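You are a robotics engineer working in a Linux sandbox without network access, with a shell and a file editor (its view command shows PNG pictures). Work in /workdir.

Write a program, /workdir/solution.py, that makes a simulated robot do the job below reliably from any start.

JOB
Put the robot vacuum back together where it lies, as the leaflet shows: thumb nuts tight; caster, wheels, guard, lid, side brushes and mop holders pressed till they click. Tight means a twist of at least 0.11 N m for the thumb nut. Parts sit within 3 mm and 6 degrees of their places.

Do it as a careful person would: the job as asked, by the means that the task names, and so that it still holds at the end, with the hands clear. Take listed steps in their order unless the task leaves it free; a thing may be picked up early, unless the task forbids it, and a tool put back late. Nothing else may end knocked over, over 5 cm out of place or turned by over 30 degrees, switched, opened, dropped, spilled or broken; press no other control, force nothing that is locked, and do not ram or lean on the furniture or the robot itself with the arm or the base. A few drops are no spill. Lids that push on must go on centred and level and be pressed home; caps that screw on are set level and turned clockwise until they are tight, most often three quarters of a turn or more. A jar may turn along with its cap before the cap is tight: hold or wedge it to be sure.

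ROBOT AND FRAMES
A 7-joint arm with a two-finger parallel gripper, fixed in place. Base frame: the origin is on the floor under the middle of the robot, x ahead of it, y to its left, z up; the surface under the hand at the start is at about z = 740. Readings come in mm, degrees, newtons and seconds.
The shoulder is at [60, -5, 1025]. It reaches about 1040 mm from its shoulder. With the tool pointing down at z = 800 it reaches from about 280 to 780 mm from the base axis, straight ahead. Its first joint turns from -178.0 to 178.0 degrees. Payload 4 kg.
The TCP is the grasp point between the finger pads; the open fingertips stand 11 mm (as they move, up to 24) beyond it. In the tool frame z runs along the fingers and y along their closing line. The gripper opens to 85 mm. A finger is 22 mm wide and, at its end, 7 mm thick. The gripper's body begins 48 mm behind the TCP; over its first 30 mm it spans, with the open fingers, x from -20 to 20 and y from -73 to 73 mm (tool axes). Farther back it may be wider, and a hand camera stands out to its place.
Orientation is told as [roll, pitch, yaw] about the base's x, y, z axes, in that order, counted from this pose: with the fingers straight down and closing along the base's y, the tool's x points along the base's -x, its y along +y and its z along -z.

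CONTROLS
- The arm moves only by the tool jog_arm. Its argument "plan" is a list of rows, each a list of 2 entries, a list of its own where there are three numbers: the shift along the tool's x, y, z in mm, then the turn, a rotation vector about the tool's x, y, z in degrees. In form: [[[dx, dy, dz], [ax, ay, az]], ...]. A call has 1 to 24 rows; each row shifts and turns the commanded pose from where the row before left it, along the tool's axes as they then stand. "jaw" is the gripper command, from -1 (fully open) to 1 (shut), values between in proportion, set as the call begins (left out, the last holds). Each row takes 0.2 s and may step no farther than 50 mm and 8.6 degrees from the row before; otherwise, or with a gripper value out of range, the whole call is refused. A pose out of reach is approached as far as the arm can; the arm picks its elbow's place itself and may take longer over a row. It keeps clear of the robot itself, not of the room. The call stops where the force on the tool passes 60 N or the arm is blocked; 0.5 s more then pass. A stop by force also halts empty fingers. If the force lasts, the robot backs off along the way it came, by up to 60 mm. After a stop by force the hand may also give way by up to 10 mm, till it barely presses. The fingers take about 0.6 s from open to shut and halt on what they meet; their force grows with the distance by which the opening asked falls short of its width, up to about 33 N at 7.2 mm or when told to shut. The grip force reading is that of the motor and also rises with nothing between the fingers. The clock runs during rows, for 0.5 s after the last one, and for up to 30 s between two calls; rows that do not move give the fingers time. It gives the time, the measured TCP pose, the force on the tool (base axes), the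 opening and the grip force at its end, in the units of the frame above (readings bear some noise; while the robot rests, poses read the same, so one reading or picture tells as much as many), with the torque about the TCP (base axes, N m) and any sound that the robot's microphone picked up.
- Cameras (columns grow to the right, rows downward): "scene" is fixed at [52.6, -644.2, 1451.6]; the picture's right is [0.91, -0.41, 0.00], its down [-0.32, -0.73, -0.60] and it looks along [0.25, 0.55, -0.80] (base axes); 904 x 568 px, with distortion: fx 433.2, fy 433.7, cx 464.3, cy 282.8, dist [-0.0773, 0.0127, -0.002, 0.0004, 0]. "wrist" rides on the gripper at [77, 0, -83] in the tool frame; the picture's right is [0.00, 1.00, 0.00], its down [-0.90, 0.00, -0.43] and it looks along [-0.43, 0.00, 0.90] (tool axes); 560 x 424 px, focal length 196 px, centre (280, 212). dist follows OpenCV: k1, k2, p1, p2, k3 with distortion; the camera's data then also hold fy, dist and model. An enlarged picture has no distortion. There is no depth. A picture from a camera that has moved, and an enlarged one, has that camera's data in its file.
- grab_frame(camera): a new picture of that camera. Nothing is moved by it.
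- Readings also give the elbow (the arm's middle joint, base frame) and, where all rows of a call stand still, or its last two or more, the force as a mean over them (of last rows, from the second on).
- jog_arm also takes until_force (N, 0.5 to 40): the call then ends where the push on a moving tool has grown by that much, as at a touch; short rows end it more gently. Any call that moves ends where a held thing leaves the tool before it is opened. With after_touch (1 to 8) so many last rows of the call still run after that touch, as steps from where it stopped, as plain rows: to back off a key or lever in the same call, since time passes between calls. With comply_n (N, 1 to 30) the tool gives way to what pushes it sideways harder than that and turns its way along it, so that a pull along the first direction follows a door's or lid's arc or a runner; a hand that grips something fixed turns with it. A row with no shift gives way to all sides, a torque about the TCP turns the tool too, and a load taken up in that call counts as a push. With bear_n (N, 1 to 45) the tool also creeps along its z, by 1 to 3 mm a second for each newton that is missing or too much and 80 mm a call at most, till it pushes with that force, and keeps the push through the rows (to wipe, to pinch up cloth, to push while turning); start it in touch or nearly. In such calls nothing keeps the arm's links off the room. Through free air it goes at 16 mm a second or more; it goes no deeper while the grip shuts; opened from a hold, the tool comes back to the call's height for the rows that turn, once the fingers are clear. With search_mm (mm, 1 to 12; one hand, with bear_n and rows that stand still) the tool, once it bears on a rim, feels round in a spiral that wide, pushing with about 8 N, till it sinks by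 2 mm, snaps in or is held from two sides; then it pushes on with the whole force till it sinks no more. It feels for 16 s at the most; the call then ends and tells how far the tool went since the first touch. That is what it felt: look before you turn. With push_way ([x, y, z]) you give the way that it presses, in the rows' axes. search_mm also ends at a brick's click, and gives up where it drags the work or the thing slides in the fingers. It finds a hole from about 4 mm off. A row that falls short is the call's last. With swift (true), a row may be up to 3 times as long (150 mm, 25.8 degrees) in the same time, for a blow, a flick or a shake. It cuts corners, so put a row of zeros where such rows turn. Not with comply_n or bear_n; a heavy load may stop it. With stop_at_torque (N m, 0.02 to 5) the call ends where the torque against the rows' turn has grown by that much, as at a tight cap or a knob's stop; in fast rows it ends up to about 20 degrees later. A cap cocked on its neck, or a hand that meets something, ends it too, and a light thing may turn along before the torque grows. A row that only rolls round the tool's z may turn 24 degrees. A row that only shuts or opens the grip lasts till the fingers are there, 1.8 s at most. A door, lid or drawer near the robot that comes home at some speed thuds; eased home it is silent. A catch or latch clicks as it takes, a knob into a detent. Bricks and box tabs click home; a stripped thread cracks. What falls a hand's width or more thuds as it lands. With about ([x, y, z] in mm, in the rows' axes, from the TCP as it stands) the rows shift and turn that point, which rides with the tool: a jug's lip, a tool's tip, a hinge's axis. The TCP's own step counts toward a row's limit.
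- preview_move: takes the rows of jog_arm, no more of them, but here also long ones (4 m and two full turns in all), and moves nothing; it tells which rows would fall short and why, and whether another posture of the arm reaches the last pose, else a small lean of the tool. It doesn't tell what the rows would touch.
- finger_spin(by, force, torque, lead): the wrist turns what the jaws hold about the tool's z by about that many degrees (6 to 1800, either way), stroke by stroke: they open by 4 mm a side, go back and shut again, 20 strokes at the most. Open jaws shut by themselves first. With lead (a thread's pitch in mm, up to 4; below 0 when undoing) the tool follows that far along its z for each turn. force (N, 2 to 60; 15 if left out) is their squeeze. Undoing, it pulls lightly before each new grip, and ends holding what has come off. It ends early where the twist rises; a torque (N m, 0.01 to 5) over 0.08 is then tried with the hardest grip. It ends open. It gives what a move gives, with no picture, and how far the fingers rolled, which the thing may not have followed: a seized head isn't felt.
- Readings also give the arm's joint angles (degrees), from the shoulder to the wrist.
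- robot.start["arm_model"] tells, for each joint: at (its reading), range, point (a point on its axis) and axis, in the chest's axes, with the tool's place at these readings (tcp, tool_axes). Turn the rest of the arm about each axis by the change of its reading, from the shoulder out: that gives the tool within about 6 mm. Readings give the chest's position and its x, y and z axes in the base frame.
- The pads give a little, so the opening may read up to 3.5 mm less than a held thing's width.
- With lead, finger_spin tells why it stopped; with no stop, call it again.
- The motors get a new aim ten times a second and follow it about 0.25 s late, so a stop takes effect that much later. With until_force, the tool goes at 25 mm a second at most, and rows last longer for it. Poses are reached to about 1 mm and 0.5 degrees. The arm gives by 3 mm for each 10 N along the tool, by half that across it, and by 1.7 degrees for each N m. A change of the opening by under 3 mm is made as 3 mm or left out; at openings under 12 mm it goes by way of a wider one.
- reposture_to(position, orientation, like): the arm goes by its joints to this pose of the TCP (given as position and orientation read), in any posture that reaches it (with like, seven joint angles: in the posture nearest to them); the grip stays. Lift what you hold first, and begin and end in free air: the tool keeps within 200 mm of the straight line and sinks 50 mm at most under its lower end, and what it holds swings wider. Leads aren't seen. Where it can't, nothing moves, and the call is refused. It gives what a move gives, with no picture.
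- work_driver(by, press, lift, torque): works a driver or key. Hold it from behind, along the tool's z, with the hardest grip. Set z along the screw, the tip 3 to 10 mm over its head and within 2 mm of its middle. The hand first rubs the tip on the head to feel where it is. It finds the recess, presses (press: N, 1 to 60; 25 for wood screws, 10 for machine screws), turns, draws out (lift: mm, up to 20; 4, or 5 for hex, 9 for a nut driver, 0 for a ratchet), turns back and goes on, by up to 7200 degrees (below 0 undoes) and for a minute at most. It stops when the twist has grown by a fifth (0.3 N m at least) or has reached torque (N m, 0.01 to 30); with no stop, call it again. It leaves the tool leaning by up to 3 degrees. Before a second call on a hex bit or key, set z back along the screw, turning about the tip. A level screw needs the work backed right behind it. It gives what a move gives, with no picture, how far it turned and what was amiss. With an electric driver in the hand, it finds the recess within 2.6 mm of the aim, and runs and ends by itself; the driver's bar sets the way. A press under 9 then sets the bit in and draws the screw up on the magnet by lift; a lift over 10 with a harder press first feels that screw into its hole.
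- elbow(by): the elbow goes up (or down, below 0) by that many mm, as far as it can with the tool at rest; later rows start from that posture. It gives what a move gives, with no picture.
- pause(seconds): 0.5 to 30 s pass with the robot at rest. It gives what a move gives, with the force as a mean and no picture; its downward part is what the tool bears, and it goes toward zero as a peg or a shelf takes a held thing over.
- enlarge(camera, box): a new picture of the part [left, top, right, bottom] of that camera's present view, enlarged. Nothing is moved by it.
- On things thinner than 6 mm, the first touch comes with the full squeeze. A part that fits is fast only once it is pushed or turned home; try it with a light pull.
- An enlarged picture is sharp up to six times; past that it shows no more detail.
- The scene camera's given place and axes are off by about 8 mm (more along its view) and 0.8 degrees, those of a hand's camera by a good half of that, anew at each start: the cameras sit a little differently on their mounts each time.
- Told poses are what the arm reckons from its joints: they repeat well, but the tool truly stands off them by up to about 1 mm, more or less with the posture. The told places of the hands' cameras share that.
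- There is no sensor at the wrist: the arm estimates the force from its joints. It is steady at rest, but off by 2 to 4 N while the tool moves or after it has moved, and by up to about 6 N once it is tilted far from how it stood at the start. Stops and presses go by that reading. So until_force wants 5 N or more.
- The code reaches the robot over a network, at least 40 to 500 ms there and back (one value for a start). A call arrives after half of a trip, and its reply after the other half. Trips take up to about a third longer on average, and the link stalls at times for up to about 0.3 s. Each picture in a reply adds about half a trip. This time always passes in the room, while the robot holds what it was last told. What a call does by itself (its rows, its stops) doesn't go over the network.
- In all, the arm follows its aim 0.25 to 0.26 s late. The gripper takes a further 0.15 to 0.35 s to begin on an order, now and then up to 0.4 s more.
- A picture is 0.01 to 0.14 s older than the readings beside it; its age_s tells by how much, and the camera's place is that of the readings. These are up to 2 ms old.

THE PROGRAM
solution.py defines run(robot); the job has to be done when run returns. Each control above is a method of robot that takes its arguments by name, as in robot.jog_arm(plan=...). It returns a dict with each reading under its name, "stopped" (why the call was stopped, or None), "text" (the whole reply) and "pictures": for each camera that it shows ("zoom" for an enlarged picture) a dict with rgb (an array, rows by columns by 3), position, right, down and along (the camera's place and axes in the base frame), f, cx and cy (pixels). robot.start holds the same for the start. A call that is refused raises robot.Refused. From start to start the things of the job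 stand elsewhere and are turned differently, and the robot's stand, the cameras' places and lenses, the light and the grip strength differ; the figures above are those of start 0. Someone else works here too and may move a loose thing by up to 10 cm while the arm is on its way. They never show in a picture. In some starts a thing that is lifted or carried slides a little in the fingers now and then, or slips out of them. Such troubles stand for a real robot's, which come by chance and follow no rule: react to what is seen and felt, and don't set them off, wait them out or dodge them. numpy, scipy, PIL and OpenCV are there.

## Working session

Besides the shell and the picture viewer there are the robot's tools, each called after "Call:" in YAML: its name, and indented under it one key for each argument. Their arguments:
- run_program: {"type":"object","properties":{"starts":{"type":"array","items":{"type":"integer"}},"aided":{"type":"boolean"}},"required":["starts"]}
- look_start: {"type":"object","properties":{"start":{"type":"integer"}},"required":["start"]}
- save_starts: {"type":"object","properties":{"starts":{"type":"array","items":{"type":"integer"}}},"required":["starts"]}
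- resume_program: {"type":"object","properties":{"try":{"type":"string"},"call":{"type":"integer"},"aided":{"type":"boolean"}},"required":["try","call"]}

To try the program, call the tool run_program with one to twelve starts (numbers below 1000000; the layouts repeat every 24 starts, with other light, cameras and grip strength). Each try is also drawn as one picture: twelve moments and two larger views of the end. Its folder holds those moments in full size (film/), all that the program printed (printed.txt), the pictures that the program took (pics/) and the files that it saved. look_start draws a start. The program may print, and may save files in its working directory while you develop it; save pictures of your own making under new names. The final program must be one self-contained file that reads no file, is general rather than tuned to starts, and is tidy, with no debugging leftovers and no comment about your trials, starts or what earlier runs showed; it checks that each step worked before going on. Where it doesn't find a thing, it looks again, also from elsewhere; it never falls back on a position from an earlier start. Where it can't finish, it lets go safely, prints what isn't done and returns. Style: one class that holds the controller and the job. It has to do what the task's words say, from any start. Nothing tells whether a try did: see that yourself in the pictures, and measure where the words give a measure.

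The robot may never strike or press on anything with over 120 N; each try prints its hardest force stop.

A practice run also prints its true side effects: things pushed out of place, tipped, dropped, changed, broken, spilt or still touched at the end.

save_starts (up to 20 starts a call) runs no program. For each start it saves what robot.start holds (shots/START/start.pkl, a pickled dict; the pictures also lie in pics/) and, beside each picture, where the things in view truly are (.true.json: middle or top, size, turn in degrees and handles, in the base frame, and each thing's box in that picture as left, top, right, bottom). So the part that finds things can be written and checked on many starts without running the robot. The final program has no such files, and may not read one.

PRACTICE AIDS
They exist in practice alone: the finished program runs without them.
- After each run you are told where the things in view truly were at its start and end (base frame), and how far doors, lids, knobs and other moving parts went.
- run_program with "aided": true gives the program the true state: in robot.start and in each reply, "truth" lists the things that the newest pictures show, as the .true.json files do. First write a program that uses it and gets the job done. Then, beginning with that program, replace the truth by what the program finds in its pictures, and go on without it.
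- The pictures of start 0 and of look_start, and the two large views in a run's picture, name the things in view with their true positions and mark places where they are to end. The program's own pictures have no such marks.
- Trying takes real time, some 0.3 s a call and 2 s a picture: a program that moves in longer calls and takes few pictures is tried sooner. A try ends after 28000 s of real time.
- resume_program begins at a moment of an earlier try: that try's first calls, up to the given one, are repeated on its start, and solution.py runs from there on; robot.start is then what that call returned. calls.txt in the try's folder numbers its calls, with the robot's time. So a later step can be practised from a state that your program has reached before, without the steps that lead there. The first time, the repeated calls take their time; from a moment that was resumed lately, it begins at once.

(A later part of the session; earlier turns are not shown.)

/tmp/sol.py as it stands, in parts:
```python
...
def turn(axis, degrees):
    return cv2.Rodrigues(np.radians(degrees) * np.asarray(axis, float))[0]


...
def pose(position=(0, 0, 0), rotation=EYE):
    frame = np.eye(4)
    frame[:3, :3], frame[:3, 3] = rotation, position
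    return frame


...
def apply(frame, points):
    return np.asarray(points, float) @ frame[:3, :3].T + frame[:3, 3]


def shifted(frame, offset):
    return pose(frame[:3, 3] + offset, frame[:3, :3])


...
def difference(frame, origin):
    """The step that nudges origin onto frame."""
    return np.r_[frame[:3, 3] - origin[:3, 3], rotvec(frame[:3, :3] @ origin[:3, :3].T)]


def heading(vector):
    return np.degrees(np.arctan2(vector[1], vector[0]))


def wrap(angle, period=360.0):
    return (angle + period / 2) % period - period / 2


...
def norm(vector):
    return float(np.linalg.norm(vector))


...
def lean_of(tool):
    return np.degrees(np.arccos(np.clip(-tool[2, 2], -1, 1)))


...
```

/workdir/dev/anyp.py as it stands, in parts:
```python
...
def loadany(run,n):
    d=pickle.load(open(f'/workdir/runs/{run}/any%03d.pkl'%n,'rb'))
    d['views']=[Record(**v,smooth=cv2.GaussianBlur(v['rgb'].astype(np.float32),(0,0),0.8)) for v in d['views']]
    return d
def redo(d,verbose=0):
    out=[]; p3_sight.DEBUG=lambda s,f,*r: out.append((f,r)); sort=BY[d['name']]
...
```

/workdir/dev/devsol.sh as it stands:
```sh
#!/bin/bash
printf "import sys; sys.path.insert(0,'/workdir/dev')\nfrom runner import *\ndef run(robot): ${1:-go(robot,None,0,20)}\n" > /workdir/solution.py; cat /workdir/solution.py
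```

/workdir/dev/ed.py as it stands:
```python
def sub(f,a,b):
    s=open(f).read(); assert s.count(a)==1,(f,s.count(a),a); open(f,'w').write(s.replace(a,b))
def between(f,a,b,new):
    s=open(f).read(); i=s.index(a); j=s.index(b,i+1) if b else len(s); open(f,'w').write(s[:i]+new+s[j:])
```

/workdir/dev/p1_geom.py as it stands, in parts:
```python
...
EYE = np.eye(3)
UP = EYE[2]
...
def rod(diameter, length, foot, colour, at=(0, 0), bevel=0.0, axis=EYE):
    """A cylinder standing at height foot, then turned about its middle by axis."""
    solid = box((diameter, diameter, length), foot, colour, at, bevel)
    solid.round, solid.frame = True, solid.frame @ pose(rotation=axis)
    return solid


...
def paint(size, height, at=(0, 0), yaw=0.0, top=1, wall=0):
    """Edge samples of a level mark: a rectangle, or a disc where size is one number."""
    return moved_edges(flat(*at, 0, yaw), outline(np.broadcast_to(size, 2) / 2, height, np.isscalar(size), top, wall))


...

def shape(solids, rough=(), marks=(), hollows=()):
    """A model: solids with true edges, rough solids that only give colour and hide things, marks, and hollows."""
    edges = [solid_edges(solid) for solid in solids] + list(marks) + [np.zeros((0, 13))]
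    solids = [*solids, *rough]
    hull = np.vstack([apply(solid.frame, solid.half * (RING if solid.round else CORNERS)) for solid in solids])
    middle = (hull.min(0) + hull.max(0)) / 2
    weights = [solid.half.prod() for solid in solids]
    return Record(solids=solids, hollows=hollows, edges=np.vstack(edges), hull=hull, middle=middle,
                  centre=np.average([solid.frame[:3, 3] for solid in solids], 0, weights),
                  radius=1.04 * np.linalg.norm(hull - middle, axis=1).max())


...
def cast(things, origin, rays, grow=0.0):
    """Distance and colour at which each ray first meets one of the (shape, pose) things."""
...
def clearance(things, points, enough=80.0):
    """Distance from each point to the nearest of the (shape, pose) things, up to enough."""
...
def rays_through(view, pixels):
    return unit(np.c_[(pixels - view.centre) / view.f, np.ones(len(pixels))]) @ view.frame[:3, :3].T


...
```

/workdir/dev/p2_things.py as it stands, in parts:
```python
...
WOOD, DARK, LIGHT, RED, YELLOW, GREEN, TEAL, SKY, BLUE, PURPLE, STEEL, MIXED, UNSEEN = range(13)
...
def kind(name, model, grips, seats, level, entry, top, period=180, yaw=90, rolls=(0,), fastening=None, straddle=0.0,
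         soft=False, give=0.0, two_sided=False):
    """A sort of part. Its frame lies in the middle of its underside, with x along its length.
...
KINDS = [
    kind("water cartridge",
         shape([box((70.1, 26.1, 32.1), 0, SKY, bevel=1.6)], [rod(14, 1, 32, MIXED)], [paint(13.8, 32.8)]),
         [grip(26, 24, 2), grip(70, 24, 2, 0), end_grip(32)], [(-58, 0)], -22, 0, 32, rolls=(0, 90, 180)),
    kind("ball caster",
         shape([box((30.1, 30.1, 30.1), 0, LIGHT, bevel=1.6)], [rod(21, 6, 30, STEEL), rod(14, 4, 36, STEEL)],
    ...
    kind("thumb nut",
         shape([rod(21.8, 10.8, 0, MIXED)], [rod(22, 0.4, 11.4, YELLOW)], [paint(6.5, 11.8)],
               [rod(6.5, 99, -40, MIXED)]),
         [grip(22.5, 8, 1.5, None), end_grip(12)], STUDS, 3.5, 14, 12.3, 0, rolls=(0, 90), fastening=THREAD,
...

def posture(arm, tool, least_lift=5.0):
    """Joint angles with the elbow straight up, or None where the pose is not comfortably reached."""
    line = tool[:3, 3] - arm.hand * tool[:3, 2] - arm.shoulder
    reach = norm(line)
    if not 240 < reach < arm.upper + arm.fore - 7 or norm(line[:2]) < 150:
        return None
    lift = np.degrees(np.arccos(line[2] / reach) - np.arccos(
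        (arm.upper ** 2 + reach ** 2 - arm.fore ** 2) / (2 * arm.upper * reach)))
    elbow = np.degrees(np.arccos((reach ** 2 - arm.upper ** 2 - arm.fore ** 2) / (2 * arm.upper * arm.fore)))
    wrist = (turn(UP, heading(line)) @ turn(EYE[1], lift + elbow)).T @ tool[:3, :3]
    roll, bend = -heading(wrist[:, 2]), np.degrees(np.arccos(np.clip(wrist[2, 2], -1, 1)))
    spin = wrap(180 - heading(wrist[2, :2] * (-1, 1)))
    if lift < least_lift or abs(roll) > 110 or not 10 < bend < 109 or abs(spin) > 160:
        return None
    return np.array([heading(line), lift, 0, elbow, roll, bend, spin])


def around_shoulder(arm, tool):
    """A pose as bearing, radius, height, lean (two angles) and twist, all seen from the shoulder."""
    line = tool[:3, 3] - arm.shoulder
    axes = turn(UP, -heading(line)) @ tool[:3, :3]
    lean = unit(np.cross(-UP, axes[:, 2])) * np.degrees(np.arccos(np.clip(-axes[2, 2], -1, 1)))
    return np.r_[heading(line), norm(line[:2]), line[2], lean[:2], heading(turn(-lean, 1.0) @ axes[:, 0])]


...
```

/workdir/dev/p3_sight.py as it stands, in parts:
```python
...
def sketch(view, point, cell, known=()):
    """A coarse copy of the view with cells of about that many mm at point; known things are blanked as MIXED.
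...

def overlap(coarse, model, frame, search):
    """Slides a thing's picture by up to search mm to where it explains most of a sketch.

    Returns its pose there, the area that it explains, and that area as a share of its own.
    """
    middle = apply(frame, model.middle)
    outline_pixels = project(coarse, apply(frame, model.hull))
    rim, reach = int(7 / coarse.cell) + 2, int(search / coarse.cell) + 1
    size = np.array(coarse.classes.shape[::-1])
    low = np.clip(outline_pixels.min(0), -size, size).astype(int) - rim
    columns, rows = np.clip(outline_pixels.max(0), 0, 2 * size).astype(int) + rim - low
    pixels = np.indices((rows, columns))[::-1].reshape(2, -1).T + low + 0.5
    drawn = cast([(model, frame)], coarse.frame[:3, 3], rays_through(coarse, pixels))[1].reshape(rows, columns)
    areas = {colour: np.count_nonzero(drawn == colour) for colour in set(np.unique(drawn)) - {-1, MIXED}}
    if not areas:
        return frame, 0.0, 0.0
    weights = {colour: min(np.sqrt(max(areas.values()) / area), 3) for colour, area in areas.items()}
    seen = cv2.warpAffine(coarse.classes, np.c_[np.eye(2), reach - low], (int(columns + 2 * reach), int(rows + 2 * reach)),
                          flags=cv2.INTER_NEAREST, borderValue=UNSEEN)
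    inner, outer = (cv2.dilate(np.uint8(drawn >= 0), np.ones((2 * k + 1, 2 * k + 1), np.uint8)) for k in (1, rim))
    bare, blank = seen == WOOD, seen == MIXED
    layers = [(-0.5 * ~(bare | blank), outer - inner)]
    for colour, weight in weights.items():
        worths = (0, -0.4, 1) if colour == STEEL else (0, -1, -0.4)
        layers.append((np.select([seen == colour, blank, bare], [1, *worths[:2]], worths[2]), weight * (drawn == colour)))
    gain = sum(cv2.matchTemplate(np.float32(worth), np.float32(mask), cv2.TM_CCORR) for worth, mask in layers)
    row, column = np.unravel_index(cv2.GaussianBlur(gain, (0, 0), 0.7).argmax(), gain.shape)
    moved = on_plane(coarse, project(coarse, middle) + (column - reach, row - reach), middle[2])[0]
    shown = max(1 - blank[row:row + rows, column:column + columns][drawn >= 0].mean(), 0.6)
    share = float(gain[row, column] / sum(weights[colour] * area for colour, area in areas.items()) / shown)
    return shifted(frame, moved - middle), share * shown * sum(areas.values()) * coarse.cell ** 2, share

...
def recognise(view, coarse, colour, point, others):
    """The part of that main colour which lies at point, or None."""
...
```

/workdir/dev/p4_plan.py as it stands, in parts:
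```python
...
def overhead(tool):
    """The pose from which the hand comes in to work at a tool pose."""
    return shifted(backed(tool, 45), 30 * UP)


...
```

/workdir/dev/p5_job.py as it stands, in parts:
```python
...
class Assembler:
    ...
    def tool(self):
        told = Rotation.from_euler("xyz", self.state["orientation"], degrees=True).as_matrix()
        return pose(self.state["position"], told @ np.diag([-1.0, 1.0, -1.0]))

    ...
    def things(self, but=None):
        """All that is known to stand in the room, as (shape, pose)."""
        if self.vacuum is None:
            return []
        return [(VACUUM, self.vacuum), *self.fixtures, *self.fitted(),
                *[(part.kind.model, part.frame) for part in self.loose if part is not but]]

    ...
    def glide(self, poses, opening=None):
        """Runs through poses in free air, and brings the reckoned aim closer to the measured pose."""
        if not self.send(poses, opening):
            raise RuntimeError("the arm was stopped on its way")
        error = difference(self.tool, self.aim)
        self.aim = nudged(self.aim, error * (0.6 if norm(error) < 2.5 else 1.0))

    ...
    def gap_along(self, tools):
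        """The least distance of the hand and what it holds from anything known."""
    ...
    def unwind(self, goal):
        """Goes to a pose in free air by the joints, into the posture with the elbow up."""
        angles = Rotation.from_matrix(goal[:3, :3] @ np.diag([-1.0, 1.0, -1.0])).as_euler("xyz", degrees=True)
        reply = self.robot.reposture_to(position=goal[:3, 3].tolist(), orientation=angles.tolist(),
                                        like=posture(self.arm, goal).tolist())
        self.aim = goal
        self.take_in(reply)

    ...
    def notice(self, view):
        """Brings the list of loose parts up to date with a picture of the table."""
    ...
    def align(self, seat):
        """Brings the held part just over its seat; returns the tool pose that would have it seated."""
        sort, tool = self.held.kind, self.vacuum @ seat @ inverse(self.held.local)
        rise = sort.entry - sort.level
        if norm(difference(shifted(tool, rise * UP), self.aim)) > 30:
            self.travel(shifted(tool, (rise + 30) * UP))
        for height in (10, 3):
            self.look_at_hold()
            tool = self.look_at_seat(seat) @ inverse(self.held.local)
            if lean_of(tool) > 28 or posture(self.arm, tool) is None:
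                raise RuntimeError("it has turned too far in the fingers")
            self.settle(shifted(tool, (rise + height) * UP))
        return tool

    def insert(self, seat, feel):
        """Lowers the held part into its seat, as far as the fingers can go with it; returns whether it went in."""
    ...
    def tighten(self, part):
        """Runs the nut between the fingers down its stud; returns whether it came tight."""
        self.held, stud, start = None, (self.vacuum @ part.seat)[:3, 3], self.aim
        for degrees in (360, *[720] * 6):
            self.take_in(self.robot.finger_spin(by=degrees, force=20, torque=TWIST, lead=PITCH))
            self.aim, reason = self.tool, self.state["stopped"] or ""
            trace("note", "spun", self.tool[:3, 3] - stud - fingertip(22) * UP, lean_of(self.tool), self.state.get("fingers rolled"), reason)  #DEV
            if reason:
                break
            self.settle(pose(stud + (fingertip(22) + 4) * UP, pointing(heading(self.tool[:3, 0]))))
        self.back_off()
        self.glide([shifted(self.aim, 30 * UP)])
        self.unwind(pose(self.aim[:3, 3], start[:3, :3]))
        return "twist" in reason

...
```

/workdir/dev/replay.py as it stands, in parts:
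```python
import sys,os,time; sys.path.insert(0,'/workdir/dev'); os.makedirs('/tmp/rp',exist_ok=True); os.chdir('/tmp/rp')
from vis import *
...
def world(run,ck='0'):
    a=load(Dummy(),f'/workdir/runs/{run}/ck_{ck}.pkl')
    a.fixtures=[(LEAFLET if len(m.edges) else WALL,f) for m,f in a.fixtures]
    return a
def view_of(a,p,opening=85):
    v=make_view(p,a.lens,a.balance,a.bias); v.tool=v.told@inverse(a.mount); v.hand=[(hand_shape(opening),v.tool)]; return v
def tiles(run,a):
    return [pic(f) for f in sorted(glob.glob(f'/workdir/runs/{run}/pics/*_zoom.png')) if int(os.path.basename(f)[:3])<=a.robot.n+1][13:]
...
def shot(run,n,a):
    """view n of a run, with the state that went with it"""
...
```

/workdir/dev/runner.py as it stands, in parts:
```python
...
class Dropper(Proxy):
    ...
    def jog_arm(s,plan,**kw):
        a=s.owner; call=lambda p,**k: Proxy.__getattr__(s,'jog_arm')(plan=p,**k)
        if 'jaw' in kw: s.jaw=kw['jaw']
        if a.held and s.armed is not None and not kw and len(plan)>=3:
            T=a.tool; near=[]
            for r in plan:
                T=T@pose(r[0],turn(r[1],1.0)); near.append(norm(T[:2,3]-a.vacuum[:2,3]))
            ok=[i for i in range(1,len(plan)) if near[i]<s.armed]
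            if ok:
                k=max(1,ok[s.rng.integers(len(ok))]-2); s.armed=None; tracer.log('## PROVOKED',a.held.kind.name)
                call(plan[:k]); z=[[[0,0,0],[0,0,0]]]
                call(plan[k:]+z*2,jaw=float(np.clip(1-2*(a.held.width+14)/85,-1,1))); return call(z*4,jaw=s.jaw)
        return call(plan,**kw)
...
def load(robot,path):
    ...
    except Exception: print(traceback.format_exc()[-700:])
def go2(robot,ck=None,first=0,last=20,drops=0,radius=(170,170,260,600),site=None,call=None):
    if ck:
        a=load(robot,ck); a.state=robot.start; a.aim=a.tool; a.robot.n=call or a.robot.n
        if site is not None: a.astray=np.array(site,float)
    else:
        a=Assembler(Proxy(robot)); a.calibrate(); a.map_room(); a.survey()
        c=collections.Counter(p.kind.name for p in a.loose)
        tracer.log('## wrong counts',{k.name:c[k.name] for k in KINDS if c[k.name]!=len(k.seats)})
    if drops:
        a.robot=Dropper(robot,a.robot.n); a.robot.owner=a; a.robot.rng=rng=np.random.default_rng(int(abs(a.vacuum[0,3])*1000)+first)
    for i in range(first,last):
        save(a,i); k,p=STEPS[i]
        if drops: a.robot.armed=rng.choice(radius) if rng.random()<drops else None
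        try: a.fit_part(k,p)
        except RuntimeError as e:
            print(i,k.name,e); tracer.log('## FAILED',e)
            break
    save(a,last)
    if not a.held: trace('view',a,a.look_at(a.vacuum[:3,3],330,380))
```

View /tmp/m.png

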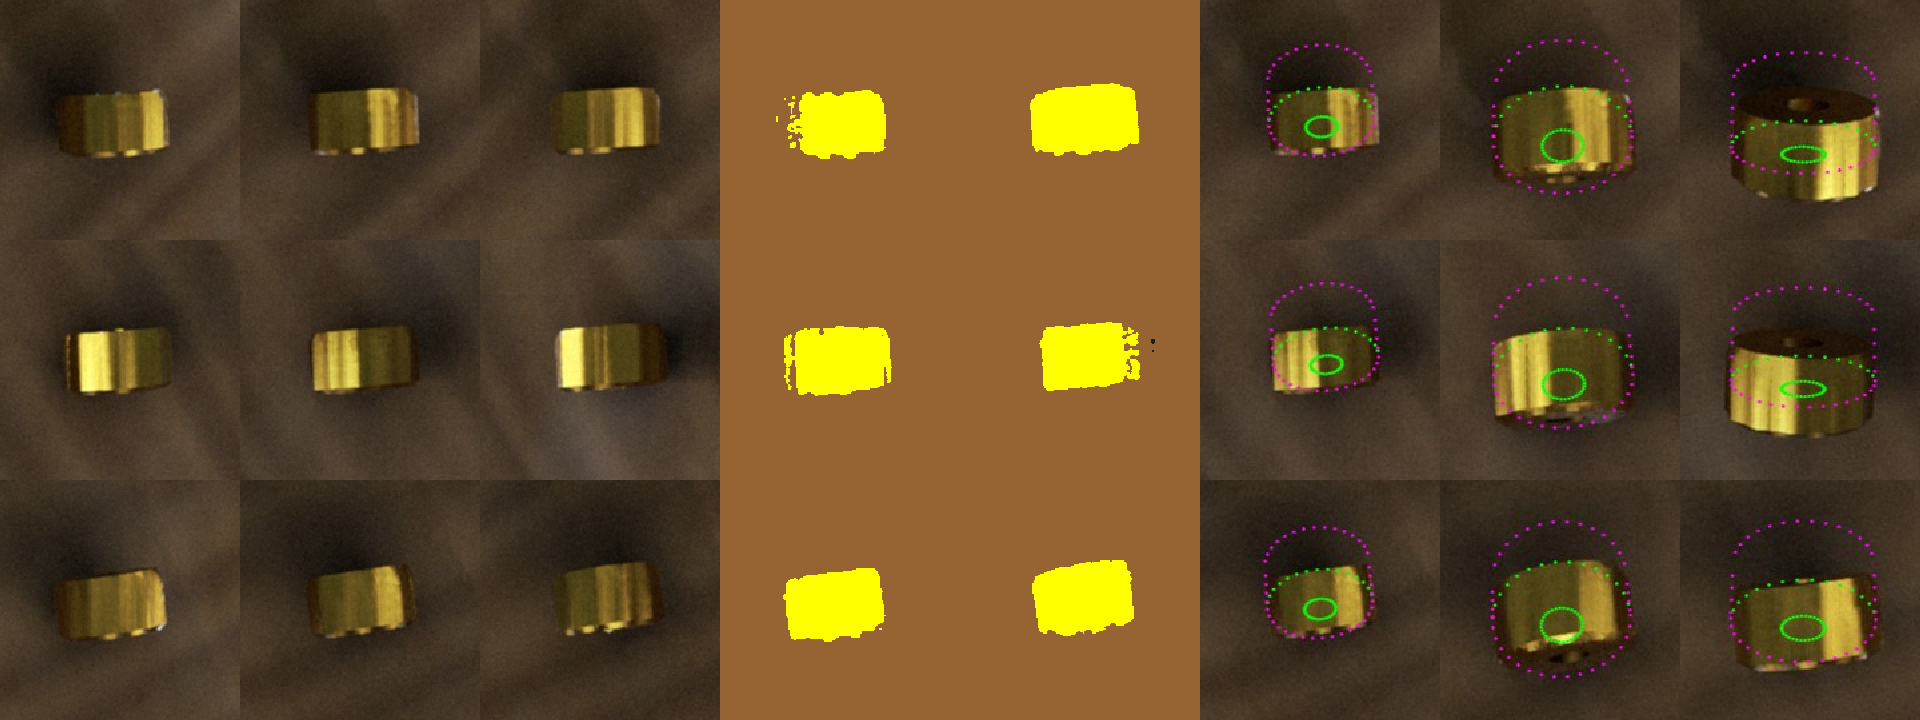

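```bash
cd /workdir/dev; cat > survt.py <<'E'
"""replays the survey of runs and lists wrong counts"""
from replay import *
from multiprocessing import Pool
def one(run):
    a=world(run); old=collections.Counter(p.kind.name for p in a.loose); a.loose=[]; p5_job.trace=lambda *x:None
    for p in tiles(run,a)[1:]: a.notice(view_of(a,p))
    c=collections.Counter(p.kind.name for p in a.loose); w=lambda c:{k.name:c[k.name] for k in KINDS if c[k.name]!=len(k.seats)}
    return f"{run} now {w(c)} was {w(old)} nuts {[(round(p.frame[2,2]),round(p.trust,2)) for p in a.loose if p.kind.name=='thumb nut']}"
if __name__=='__main__':
    for t in Pool(2).imap(one,sys.argv[1:]): print(t,flush=True)
E
cat > /tmp/e.py <<'E'
import sys; sys.path.insert(0,'/workdir/dev')
from ed import *
f='/workdir/dev/p2_things.py'
sub(f,'''         shape([rod(21.8, 10.8, 0, MIXED)], [rod(22, 0.4, 11.4, YELLOW)], [paint(6.5, 11.8)],
               [rod(6.5, 99, -40, MIXED)]),''','''         shape([rod(21.8, 10.8, 0, YELLOW)], [rod(22, 0.4, 11.4, YELLOW)],
               [paint(6.5, 11.8), paint(6.5, 0, top=-1)], [rod(6.5, 99, -40, MIXED)], glossy=True),''')
f='/workdir/dev/p1_geom.py'
sub(f,'''def shape(solids, rough=(), marks=(), hollows=()):
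    """A model: solids with true edges, rough solids that only give colour and hide things, marks, and hollows."""''','''def shape(solids, rough=(), marks=(), hollows=(), glossy=False):
    """A model: solids with true edges, rough solids that only give colour and hide things, marks, and hollows.

    The upright faces of a glossy thing mirror the table.
    """''')
sub(f,'hull=hull, middle=middle,','hull=hull, middle=middle, glossy=glossy,')
f='/workdir/dev/p3_sight.py'
sub(f,'else (0, -1, -0.4)','else (0, -0.2 if model.glossy else -1, -0.4)')
f='/workdir/dev/anyp.py'
sub(f,"    return d\n","    for m,_ in d['things']: m.__dict__.setdefault('glossy',False)\n    return d\n")
E
python /tmp/e.py; export OMP_NUM_THREADS=1; python anyp.py 021_start7:5 021_start7:11 021_start7:15 021_start7:2 020_start9:9 | grep -v rough | cut -c1-150; python survt.py $(cd ../runs; ls -d 018_* 020_* 017_start3[4679] 017_start40)
```

```text
021_start7:5 thumb nut [ 399.45 -323.06  754.92]
      [ 395.7 -319.4  751.8] [ 1.   -0.   -0.01] sunk share support edges merit [ 0.    0.88  0.92 97.    4.06]
      [ 395.7 -319.4  751.8] [-1.    0.   -0.01] sunk share support edges merit [ 0.    0.88  0.92 97.    4.06]
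      [ 395.7 -319.4  751.8] [ 0.    1.   -0.01] sunk share support edges merit [ 0.    0.88  0.92 97.    4.06]
      [ 395.7 -319.4  751.8] [-0.   -1.   -0.01] sunk share support edges merit [ 0.    0.88  0.92 97.    4.06]
      [ 403.9 -326.5  751.7] [-1. -0.  0.] sunk share support edges merit [ 0.    0.88  0.92 97.    4.06]
  -> (array([ 404.66, -327.1 ,  751.69]), array([1.  , 0.  , 0.01]), np.float64(1.358702743008312))
021_start7:11 thumb nut [338.68 401.81 754.92]
      [342.7 405.5 751.3] [-0.9  -0.42  0.09] sunk share support edges merit [  0.     0.83   0.78 137.     4.01]
      [342.8 406.4 751.6] [-1.    0.09 -0.01] sunk share support edges merit [ 0.    0.86  0.87 99.    3.98]
      [342.7 406.3 751.5] [-0.99 -0.16  0.01] sunk share support edges merit [ 0.    0.83  0.87 98.    3.95]
      [337.7 397.1 751.3] [-0.8   0.6   0.03] sunk share support edges merit [  0.     0.85   0.84 100.     3.93]
      [343.  406.6 751.7] [-0.99 -0.17 -0.03] sunk share support edges merit [ 0.    0.84  0.85 98.    3.93]
  -> (array([342.75, 405.54, 751.27]), array([-0.9 , -0.42,  0.09]), np.float64(1.1997883056791658))
021_start7:15 thumb nut [ 618.31 -291.88  754.92]
      [ 624.  -293.4  753.2] [-0.98  0.17 -0.05] sunk share support edges merit [  0.     0.84   0.79 137.     4.02]
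      [ 623.1 -293.   751. ] [-0.98 -0.16  0.08] sunk share support edges merit [  0.     0.86   0.75 137.     3.96]
      [ 623.6 -293.1  751.5] [-1.    0.09  0.01] sunk share support edges merit [ 0.    0.86  0.84 99.    3.93]
      [ 623.  -293.1  751. ] [-0.88  0.46  0.08] sunk share support edges merit [  0.     0.86   0.72 139.     3.91]
      [ 613.9 -289.6  751.6] [-0.99  0.1   0.05] sunk share support edges merit [  0.     0.86   0.76 124.     3.91]
  -> (array([ 612.97, -289.3 ,  752.56]), array([-0.98, -0.17,  0.05]), np.float64(1.204045113691262))
021_start7:2 thumb nut [640.81  60.18 754.92]
      [640.8  58.2 740.7] [ 0. -0.  1.] sunk share support edges merit [  0.     0.72   0.83 234.     4.36]
      [640.8  58.2 740.7] [-0.  0.  1.] sunk share support edges merit [  0.     0.72   0.83 234.     4.36]
      [640.8  58.2 740.7] [0. 0. 1.] sunk share support edges merit [  0.     0.72   0.83 234.     4.36]
      [640.8  58.2 740.7] [-0. -0.  1.] sunk share support edges merit [  0.     0.72   0.83 234.     4.36]
      [640.9  58.3 740.7] [-0.    0.01  1.  ] sunk share support edges merit [  0.     0.73   0.82 234.     4.33]
  -> (array([640.84,  58.2 , 740.7 ]), array([ 0., -0.,  1.]), np.float64(1.1920706497741669))
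020_start9:9 thumb nut [566.11 309.85 813.73]
      [563.2 314.1 819.1] [-0.71 -0.03 -0.71] sunk share support edges merit [  0.38   0.32   0.61 253.     3.79]
      [563.1 314.  819.6] [ 0.68  0.01 -0.73] sunk share support edges merit [  0.     0.32   0.61 248.     3.78]
      [563.1 314.  819.6] [-0.68 -0.01 -0.73] sunk share support edges merit [  0.     0.32   0.61 248.     3.78]
      [563.1 314.  819.6] [-0.01  0.68 -0.73] sunk share support edges merit [  0.     0.32   0.61 248.     3.78]
      [563.1 314.  819.6] [ 0.01 -0.68 -0.73] sunk share support edges merit [  0.     0.32   0.61 248.     3.78]
  -> (array([567.85, 307.15, 810.79]), array([-0.71,  0.03,  0.71]), np.float64(0.7604907561558331))
017_start34 now {'battery cover': 2, 'thumb nut': 1, 'roller guard': 0, 'mop holder': 0, 'mop pad': 0} was {} nuts [(0, 1.18)]
017_start36 now {'foam filter': 3, 'drive wheel': 1} was {'foam filter': 3} nuts [(1, 1.51), (1, 1.46)]
017_start37 now {'battery cover': 0, 'drive wheel': 1} was {} nuts [(1, 1.6), (1, 1.52)]
017_start39 now {'water cartridge': 0, 'battery cover': 2, 'dust cassette': 0, 'pleated filter': 0, 'cassette lid': 0} was {} nuts [(1, 1.43), (1, 1.49)]
017_start40 now {'battery cover': 0, 'foam filter': 3, 'side brush': 1, 'drive wheel': 0, 'mop holder': 1, 'mop pad': 1} was {'ball caster': 2, 'foam filter': 3} nuts [(1, 1.67), (1, 1.46)]
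018_start26 now {'drive wheel': 1} was {} nuts [(0, 1.39), (1, 1.43)]
018_start29 now {'battery cover': 0, 'thumb nut': 1, 'roller guard': 0, 'dust cassette': 0, 'pleated filter': 0, 'cassette lid': 0, 'mop holder': 1} was {} nuts [(1, 1.5)]
018_start32 now {'foam filter': 2, 'mop pad': 1} was {'foam filter': 3} nuts [(1, 1.64), (1, 1.72)]
018_start33 now {'ball caster': 0, 'battery pack': 0, 'thumb nut': 0, 'drive wheel': 1, 'mop holder': 1, 'mop pad': 1} was {} nuts []
018_start35 now {'battery cover': 0, 'thumb nut': 1, 'brush roller': 0, 'roller guard': 0, 'cassette lid': 0, 'drive wheel': 0, 'mop holder': 1} was {} nuts [(1, 1.49)]
018_start38 now {'mop pad': 1} was {} nuts [(1, 1.83), (1, 1.53)]
020_start0 now {} was {} nuts [(1, 1.74), (1, 1.56)]
020_start17 now {'water cartridge': 0, 'battery cover': 0, 'dust cassette': 0, 'foam filter': 0, 'pleated filter': 0} was {} nuts [(1, 1.53), (1, 1.59)]
020_start18 now {'ball caster': 0, 'battery pack': 0, 'battery cover': 0, 'thumb nut': 1, 'brush roller': 0, 'roller guard': 0, 'side brush': 1} was {'battery cover': 2, 'foam filter': 2} nuts [(1, 1.39)]
020_start7 now {'ball caster': 0, 'thumb nut': 0, 'roller guard': 0, 'drive wheel': 1} was {} nuts []
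020_start8 now {'water cartridge': 0, 'ball caster': 0, 'battery pack': 0, 'battery cover': 0, 'thumb nut': 0, 'roller guard': 0, 'dust cassette': 0, 'foam filter': 0, 'pleated filter': 0, 'cassette lid': 0, 'side brush': 1, 'drive wheel': 0, 'mop holder': 1} was {} nuts []
020_start9 now {'thumb nut': 0, 'drive wheel': 1} was {} nuts []
```

```bash
cd /workdir/dev; cat > survt.py <<'E'
"""replays the survey of runs and lists wrong counts; then the close looks at parts"""
from replay import *
from multiprocessing import Pool
import re
def one(run):
    a=world(run); old=collections.Counter(p.kind.name for p in a.loose); a.loose=[]; p5_job.trace=lambda *x:None
    log=open(f'/workdir/runs/{run}/log.txt').read()
    for n in re.findall(r'   view (\d+)',log.split('#### checkpoint')[0]): a.notice(shot(run,int(n),world(run)))
    c=collections.Counter(p.kind.name for p in a.loose); w=lambda c:{k.name:c[k.name] for k in KINDS if c[k.name]!=len(k.seats)}
    txt=f"{run} now {w(c)} was {w(old)} nuts {[(round(p.frame[2,2]),round(p.trust,2)) for p in a.loose if p.kind.name=='thumb nut']} close"
    for n in re.findall(r'## located thumb nut.*\n   view (\d+)',log):
        v=shot(run,int(n),a); part=a.loose.pop(); m=apply(part.frame,part.kind.model.middle)
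        got=recognise(v,sketch(v,m,1.2,a.things()),YELLOW,np.r_[m[:2],a.table],a.things())
        txt+=f' {got.trust:.2f}' if got and got.kind is part.kind and norm(difference(got.frame,part.frame)[:3])<0.7 else f' BAD{n}:{got and (got.kind.name,got.frame[2,2].round(1),round(got.trust,2))}'
    return txt
if __name__=='__main__':
    for t in Pool(2).imap(one,sys.argv[1:]): print(t,flush=True)
E
export OMP_NUM_THREADS=1; python survt.py $(cd ../runs; ls -d 018_* 020_* 017_start3[4679] 017_start40)
```

```text
017_start34 now {'battery cover': 2} was {} nuts [(1, 1.57), (1, 1.42)] close 1.66 BAD75:None 1.56
017_start36 now {'foam filter': 4} was {'foam filter': 3} nuts [(1, 1.59), (0, 1.48)] close 1.67 1.70
017_start37 now {} was {} nuts [(1, 1.63), (1, 1.6)] close 1.75 1.67
017_start39 now {'battery cover': 2} was {} nuts [(1, 1.65), (1, 1.68)] close 1.72 1.70 1.75
017_start40 now {'foam filter': 3} was {'ball caster': 2, 'foam filter': 3} nuts [(1, 1.62), (1, 1.5)] close 1.74 1.63
018_start26 now {} was {} nuts [(1, 1.59), (1, 1.46)] close 1.76 1.63
018_start29 now {} was {} nuts [(1, 1.52), (1, 1.68)] close 1.69 1.57
018_start32 now {'foam filter': 3} was {'foam filter': 3} nuts [(1, 1.31), (1, 1.71)] close 1.72 1.62
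018_start33 now {} was {} nuts [(1, 1.65), (1, 1.74)] close 1.74 1.65 1.75 1.64
018_start35 now {} was {} nuts [(1, 1.44), (1, 1.59)] close 1.67 1.66 1.62
018_start38 now {} was {} nuts [(1, 1.62), (1, 1.62)] close 1.58 1.62
020_start0 now {} was {} nuts [(1, 1.47), (1, 1.43)] close 1.65 1.26 1.69
020_start17 now {} was {} nuts [(1, 1.56), (1, 1.68)] close 1.63 1.63
020_start18 now {'battery cover': 2, 'foam filter': 2} was {'battery cover': 2, 'foam filter': 2} nuts [(1, 1.52), (1, 1.49)] close 1.72 1.66
020_start7 now {} was {} nuts [(0, 1.53), (1, 1.32)] close 1.61 1.72 1.59 1.68
020_start8 now {} was {} nuts [(1, 1.56), (1, 1.6)] close 1.70 1.70
020_start9 now {} was {} nuts [(1, 1.71), (1, 1.62)] close 1.77 1.71 1.68 1.62
```

```bash
cd /workdir/dev; cat > /tmp/e.py <<'E'
import sys; sys.path.insert(0,'/workdir/dev')
from ed import *
f='/workdir/dev/p3_sight.py'
sub(f,'else (0, -0.2 if model.glossy else -1, -0.4)','else (0, -1, -0.4)')
sub(f,'''    drawn = cast([(model, frame)], coarse.frame[:3, 3], rays_through(coarse, pixels))[1].reshape(rows, columns)
''','''    drawn = colours_seen(model, frame, coarse.frame[:3, 3], rays_through(coarse, pixels)).reshape(rows, columns)
''')
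sub(f,'''def overlap(coarse''','''def colours_seen(model, frame, eye, rays):
    """The colour that a thing shows along each ray; the upright faces of a glossy one mirror the table."""
    depth, drawn = cast([(model, frame)], eye, rays)
    if model.glossy:
        hits = np.flatnonzero(drawn >= 0)
        higher = eye + rays[hits] * depth[hits, None] + UP
        drawn[hits[clearance([(model, frame)], higher) < 0.4]] = MIXED
    return drawn


def overlap(coarse''')
f='/workdir/dev/p1_geom.py'
sub(f,'''and hollows.

    The upright faces of a glossy thing mirror the table.
    """''','''and hollows."""''')
E
python /tmp/e.py; export OMP_NUM_THREADS=1; python anyp.py 021_start7:5 021_start7:11 021_start7:15 021_start7:2 | grep -e '->' | cut -c1-150; python deckt.py start9_4 start7_5 | cut -c1-170;  python survt.py $(cd ../runs; ls -d 018_start3[25] 020_start[07] 017_start3[46])
```

```text
  -> (array([ 404.77, -327.12,  751.73]), array([-0.92, -0.4 ,  0.  ]), np.float64(1.4141606203885062))
  -> (array([342.44, 405.71, 750.63]), array([-0.98, -0.18,  0.09]), np.float64(1.2509082356346795))
  -> (array([ 612.94, -289.32,  750.85]), array([-0.99, -0.09,  0.05]), np.float64(1.2514119411434885))
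  -> (array([641.35,  58.38, 739.91]), array([-0.05, -0.03,  1.  ]), np.float64(1.3331494243895405))

020_start7_5_0 thumb nut
      cand [ 83.  53. -16.] 1 -> (array([570., 268., 811.]), array([-0.19,  0.11,  0.98]), np.float64(0.81)) 6s was []
020_start9_4_0 thumb nut
      cand [ 48. 133.   8.] 2 -> (array([567., 310., 806.]), array([-0.09,  0.  ,  1.  ]), np.float64(1.35)) 6s was []
017_start34 now {'battery cover': 2} was {} nuts [(1, 1.39), (1, 1.49)] close 1.66 1.16 1.54
017_start36 now {'foam filter': 4} was {'foam filter': 3} nuts [(1, 1.75), (1, 1.45)] close 1.67 1.69
018_start32 now {'foam filter': 3} was {'foam filter': 3} nuts [(1, 1.71), (1, 1.76)] close 1.72 1.62
018_start35 now {} was {} nuts [(1, 1.69), (1, 1.59)] close 1.66 1.66 1.61
020_start0 now {} was {} nuts [(1, 1.62), (1, 1.56)] close 1.65 1.50 1.68
020_start7 now {} was {} nuts [(1, 1.57), (1, 1.48)] close 1.61 1.72 1.59 1.68
```

```bash
cd /workdir; grep -H -B6 'turned too far' runs/01[89]*/log.txt runs/02*/log.txt | grep 'hold\|TROUBLE' | cut -c6-140 | sed 's/log.txt.//' | head -30; grep -h TROUBLE runs/01[89]*/log.txt runs/020*/log.txt | sed 's/## TROUBLE [a-z]* [a-z]* //' | sort | uniq -c
```

```text
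018_start29/## hold [0.09 -0.12 -0.03 -0.02 -0.04 -0.00] 0.77
018_start29/## TROUBLE mop pad it has turned too far in the fingers
018_start38/## hold [-1.30 -0.03 -0.13 -0.02 -6.33 -0.01] 0.99
018_start38/## TROUBLE side brush it has turned too far in the fingers
020_start18/## hold [-0.73 -0.03 0.73 0.02 -1.31 0.00] 0.94
020_start18/## TROUBLE mop pad it has turned too far in the fingers
      3 it has turned too far in the fingers
      4 it is not to be seen
      5 it no longer lies where it was seen
     64 it slipped out of the fingers
      9 the arm was stopped on its way
      8 the fingers did not close on it
      1 the fingers met something
      4 the hand cannot get at it
      1 the vacuum is not where it was
```

```bash
cd /workdir; for r in 018_start29 018_start38 020_start18; do grep -B22 'turned too far' runs/$r/log.txt | grep -v '   view' | cut -c1-130 | tail -14; echo; done
```

```text
   t2267 [541.50 -529.60 870.90] lean 15 F [-1.40 0.80 -0.10] w 85.10 0.00 j3 17 j7 12 err 1.3  {'stops so far': '2, the hardest a
   t2269 [541.10 -528.20 835.70] lean 15 F [-0.80 -1.30 1.60] w 85.10 0.10 j3 16 j7 13 err 0.9  {'stops so far': '2, the hardest a
## approach [0.36 0.21 0.03 0.00 0.00 -0.00] 0.97
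   t2271 [544.90 -532.40 787.50] lean 15 F [-0.10 -0.10 0.50] w 69.90 0.10 j3 15 j7 14 err 0.9  {'stops so far': '2, the hardest a
   t2274 [550.40 -536.70 762.50] lean 15 F [-1.50 -1.20 1.00] w 69.90 0.10 j3 15 j7 14 err 0.6  {'stops so far': '2, the hardest a
   t2276 [550.40 -536.50 762.80] lean 15 F [-0.60 -1.60 0.20] w 58.00 28.00 j3 15 j7 14 err 0.5  {'stops so far': '2, the hardest 
## gripped mop pad 58 58.00 28.00 [-0.07 0.36 -0.18]
   t2278 [550.40 -536.00 806.70] lean 15 F [0.10 -1.10 0.10] w 58.00 28.30 j3 16 j7 13 err 1.5  {'stops so far': '2, the hardest a
## hold [0.53 -0.49 -0.68 -0.07 -1.19 -0.00] 0.83
   t2283 [401.60 -184.90 910.60] lean 16 F [0.10 -2.10 -0.70] w 58.00 28.20 j3 7 j7 28 err 1.4  {'stops so far': '2, the hardest a
   t2285 [374.40 -171.40 875.90] lean 16 F [1.10 -1.90 0.40] w 58.00 28.20 j3 4 j7 33 err 1.2  {'stops so far': '2, the hardest at
## hold [0.09 -0.12 -0.03 -0.02 -0.04 -0.00] 0.77
## vacuum [1.94 0.29 0.06 0.00 -0.00 0.01] 0.78
## TROUBLE mop pad it has turned too far in the fingers

## vacuum [-1.47 0.14 0.02 0.00 -0.00 -0.11] 0.96
   t1571 [489.50 -167.30 855.50] lean 15 F [-1.30 -0.60 0.60] w 25.70 35.40 j3 10 j7 -6 err 0.7  
## hold [-0.01 0.06 0.02 -0.01 0.00 -0.01] 0.99
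## vacuum [-0.06 -0.13 -0.06 0.00 0.00 -0.03] 0.95
   t1573 [488.90 -166.90 848.50] lean 15 F [-1.30 0.90 1.20] w 25.70 35.30 j3 9 j7 -6 err 0.5  
   t1575 [489.60 -167.10 842.90] lean 15 F [0.00 -1.10 -0.70] w 25.70 35.00 j3 9 j7 -6 err 10.3 stopped in row 8: TOUCH 
## lowered 6.37 5 -3.93 False
   t1578 [490.00 -167.20 841.70] lean 15 F [1.10 0.50 -1.20] w 25.70 35.40 j3 9 j7 -6 err 8.8 stopped in row 7: TOUCH 
## lowered 5.17 5 -3.93 False
## lowered 5.17 5 -3.93 False
   t1579 [489.90 -167.00 859.90] lean 15 F [0.10 0.60 0.40] w 25.70 35.90 j3 10 j7 -6 err 0.4  
## hold [-1.30 -0.03 -0.13 -0.02 -6.33 -0.01] 0.99
## vacuum [0.00 0.01 -0.07 0.00 0.00 -0.01] 0.94
## TROUBLE side brush it has turned too far in the fingers

   t2377 [553.00 -515.50 869.90] lean 15 F [-0.10 1.90 0.50] w 84.80 0.10 j3 0 j7 2 err 0.7  {'stops so far': '1, the hardest at 6
   t2378 [552.20 -515.50 836.00] lean 15 F [-1.10 2.20 1.20] w 84.80 0.20 j3 0 j7 2 err 0.6  {'stops so far': '1, the hardest at 6
## approach [0.12 0.03 0.04 0.00 0.00 -0.00] 0.98
   t2380 [556.30 -518.40 787.80] lean 15 F [0.30 2.20 0.10] w 69.90 0.00 j3 0 j7 2 err 0.5  {'stops so far': '1, the hardest at 62
   t2382 [560.80 -523.40 762.30] lean 15 F [-0.10 2.00 -0.20] w 69.90 0.00 j3 1 j7 2 err 0.6  {'stops so far': '1, the hardest at 
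   t2383 [560.80 -523.40 762.30] lean 15 F [0.00 1.90 -0.30] w 58.00 30.90 j3 1 j7 2 err 0.6  {'stops so far': '1, the hardest at 
## gripped mop pad 58 58.00 30.90 [0.28 -0.01 -0.39]
   t2385 [560.70 -523.30 807.50] lean 15 F [-0.50 2.30 0.90] w 58.00 31.20 j3 1 j7 2 err 0.6  {'stops so far': '1, the hardest at 
## hold [0.25 -0.01 -0.66 0.04 -1.41 0.00] 0.96
   t2388 [361.50 -254.60 910.00] lean 16 F [-0.40 1.10 0.20] w 58.00 30.60 j3 11 j7 -31 err 1.0  {'stops so far': '1, the hardest 
   t2390 [317.20 -217.40 873.90] lean 16 F [-0.20 1.60 0.70] w 58.00 30.60 j3 13 j7 -37 err 1.5  {'stops so far': '1, the hardest 
## hold [-0.73 -0.03 0.73 0.02 -1.31 0.00] 0.94
## vacuum [-0.10 0.20 0.02 0.00 0.00 0.02] 1.00
## TROUBLE mop pad it has turned too far in the fingers
```

```bash
cd /workdir/dev; python - <<'E'
import pickle
s=pickle.load(open(sorted(__import__('glob').glob('/workdir/shots/*/start.pkl'))[0],'rb')); print(s['arm_model']['range'])
E
cat > /tmp/e.py <<'E'
import sys; sys.path.insert(0,'/workdir/dev')
from ed import *
f='/workdir/dev/p2_things.py'
sub(f,'''def posture(arm, tool, least_lift=5.0):
    """Joint angles with the elbow straight up, or None where the pose is not comfortably reached."""''','''def posture(arm, tool, least_lift=5.0, slack=0.0):
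    """Joint angles with the elbow straight up, or None where the pose is not comfortably reached, give or take slack."""''')
sub(f,'''    if not 240 < reach < arm.upper + arm.fore - 7 or''','''    if not 240 - 4 * slack < reach < arm.upper + arm.fore - 7 + slack or''')
sub(f,'''    if lift < least_lift or abs(roll) > 110 or not 10 < bend < 109 or abs(spin) > 160:''','''    if max(least_lift - lift, abs(roll) - 110, 10 - bend, bend - 109, abs(spin) - 160) > slack:''')
f='/workdir/dev/p5_job.py'
sub(f,'lean_of(tool) > 28 or posture(self.arm, tool) is None','lean_of(tool) > 28 or posture(self.arm, tool, slack=5) is None')
sub(f,'like=posture(self.arm, goal).tolist())','like=posture(self.arm, goal, slack=20).tolist())')
f='/workdir/dev/runner.py'
sub(f,"        if a.held and s.armed is not None and not kw and len(plan)>=3:","""        if a.held and s.armed==0 and not kw and sys._getframe(3).f_code.co_name=='settle' and s.rng.random()<0.6:
            s.armed=None; tracer.log('## PROVOKED low',a.held.kind.name); z=[[[0,0,0],[0,0,0]]]
            call(plan+z*2,jaw=float(np.clip(1-2*(a.held.width+8)/85,-1,1))); return call(z*4,jaw=s.jaw)
        if a.held and s.armed and not kw and len(plan)>=3:""")
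sub(f,"radius=(170,170,260,600)","radius=(0,0,120,170,170,260,600)")
sub(f,"""            print(i,k.name,e); tracer.log('## FAILED',e)
            break""","""            print(i,k.name,e); tracer.log('## FAILED',e); fails+=1
            if fails>1 or not drops: break""")
sub(f,"    for i in range(first,last):\n","    fails=0\n    for i in range(first,last):\n")
E
python /tmp/e.py; grep -n 'posture(' p*.py | cut -c1-170; ./devsol.sh "go(robot,None,0,20,0.6)"
```

```text
[[-175.0, 175.0], [-126.0, 126.0], [-175.0, 175.0], [2.0, 145.0], [-175.0, 175.0], [-117.0, 117.0], [-175.0, 175.0]]
p2_things.py:181:def posture(arm, tool, least_lift=5.0, slack=0.0):
p4_plan.py:120:    joints = posture(arm, tool)
p4_plan.py:121:    if joints is None or any(posture(arm, above, 1) is None for above in (shifted(tool, 45 * UP), overhead(tool))):
p5_job.py:125:            if posture(self.arm, trial, 12) is not None:
p5_job.py:135:            merit = min(self.gap_along([first, *middle]), 18) - 9 * any(posture(self.arm, tool) is None for tool in middle)
p5_job.py:144:            if abs(self.state["joint angles"][2]) > 22 and posture(self.arm, self.aim) is not None:
p5_job.py:152:                                        like=posture(self.arm, goal, slack=20).tolist())
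p5_job.py:185:            if (posture(self.arm, tool, 14) is not None and tool[2, 3] > self.table + 120
p5_job.py:691:            if lean_of(tool) > 28 or posture(self.arm, tool, slack=5) is None:
import sys; sys.path.insert(0,'/workdir/dev')
from runner import *
def run(robot): go(robot,None,0,20,0.6)
```

```bash
cd /workdir/dev; cat > /tmp/e.py <<'E'
import sys; sys.path.insert(0,'/workdir/dev')
from ed import *
f='/workdir/dev/p2_things.py'
between(f,'def posture(','def around_shoulder','''def posture(arm, tool):
    """The joint angles that put the tool at a pose with the elbow straight up."""
    line = tool[:3, 3] - arm.hand * tool[:3, 2] - arm.shoulder
    reach = norm(line)
    cosines = (line[2] / reach, (arm.upper ** 2 + reach ** 2 - arm.fore ** 2) / (2 * arm.upper * reach),
               (reach ** 2 - arm.upper ** 2 - arm.fore ** 2) / (2 * arm.upper * arm.fore))
    slope, rise, elbow = np.degrees(np.arccos(np.clip(cosines, -1, 1)))
    wrist = (turn(UP, heading(line)) @ turn(EYE[1], slope - rise + elbow)).T @ tool[:3, :3]
    roll, bend = -heading(wrist[:, 2]), np.degrees(np.arccos(np.clip(wrist[2, 2], -1, 1)))
    return np.array([heading(line), slope - rise, 0, elbow, roll, bend, wrap(180 - heading(wrist[2, :2] * (-1, 1)))])


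def reachable(arm, tool, least_lift=5.0, slack=0.0):
    """Whether the arm reaches a pose in comfort, give or take slack."""
    line = tool[:3, 3] - arm.hand * tool[:3, 2] - arm.shoulder
    if not 240 - 4 * slack < norm(line) < arm.upper + arm.fore - 7 + slack or norm(line[:2]) < 150:
        return False
    _, lift, _, _, roll, bend, spin = posture(arm, tool)
    return max(least_lift - lift, abs(roll) - 110, 10 - bend, bend - 109, abs(spin) - 160) < slack


''')
f='/workdir/dev/p4_plan.py'
sub(f,'''    joints = posture(arm, tool)
    if joints is None or any(posture(arm, above, 1) is None for above in (shifted(tool, 45 * UP), overhead(tool))):
        return np.inf
    return 0.3 * lean_of(tool) + 0.02 * abs(joints[6]) + 0.03 * abs(joints[4]) + 6 * max(-tool[2, 0], 0) + 9 * abs(tool[2, 1])''',
'''    if not (reachable(arm, tool) and reachable(arm, shifted(tool, 45 * UP), 1) and reachable(arm, overhead(tool), 1)):
        return np.inf
    roll, _, spin = np.abs(posture(arm, tool)[4:])
    return 0.3 * lean_of(tool) + 0.02 * spin + 0.03 * roll + 6 * max(-tool[2, 0], 0) + 9 * abs(tool[2, 1])''')
f='/workdir/dev/p5_job.py'
sub(f,'if posture(self.arm, trial, 12) is not None:','if reachable(self.arm, trial, 12):')
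sub(f,'''            merit = min(self.gap_along([first, *middle]), 18) - 9 * any(posture(self.arm, tool) is None for tool in middle)''',
'''            awkward = not all(reachable(self.arm, tool) for tool in middle)
            merit = min(self.gap_along([first, *middle]), 18) - 9 * awkward''')
sub(f,'and posture(self.arm, self.aim) is not None:','and reachable(self.arm, self.aim):')
sub(f,'posture(self.arm, goal, slack=20)','posture(self.arm, goal)')
sub(f,'(posture(self.arm, tool, 14) is not None and','(reachable(self.arm, tool, 14) and')
sub(f,'or posture(self.arm, tool, slack=5) is None:','or not reachable(self.arm, tool, slack=5):')
sub(f,'''        self.glide([shifted(self.aim, 30 * UP)])
        self.unwind(pose(self.aim[:3, 3], start[:3, :3]))''','''        self.glide([shifted(self.aim, 25 * UP)])
        self.unwind(pose(self.aim[:3, 3], start[:3, :3]))''')
E
python /tmp/e.py; python -c "import p5_job"; rm -f log.txt
```

```text
(no output)
```

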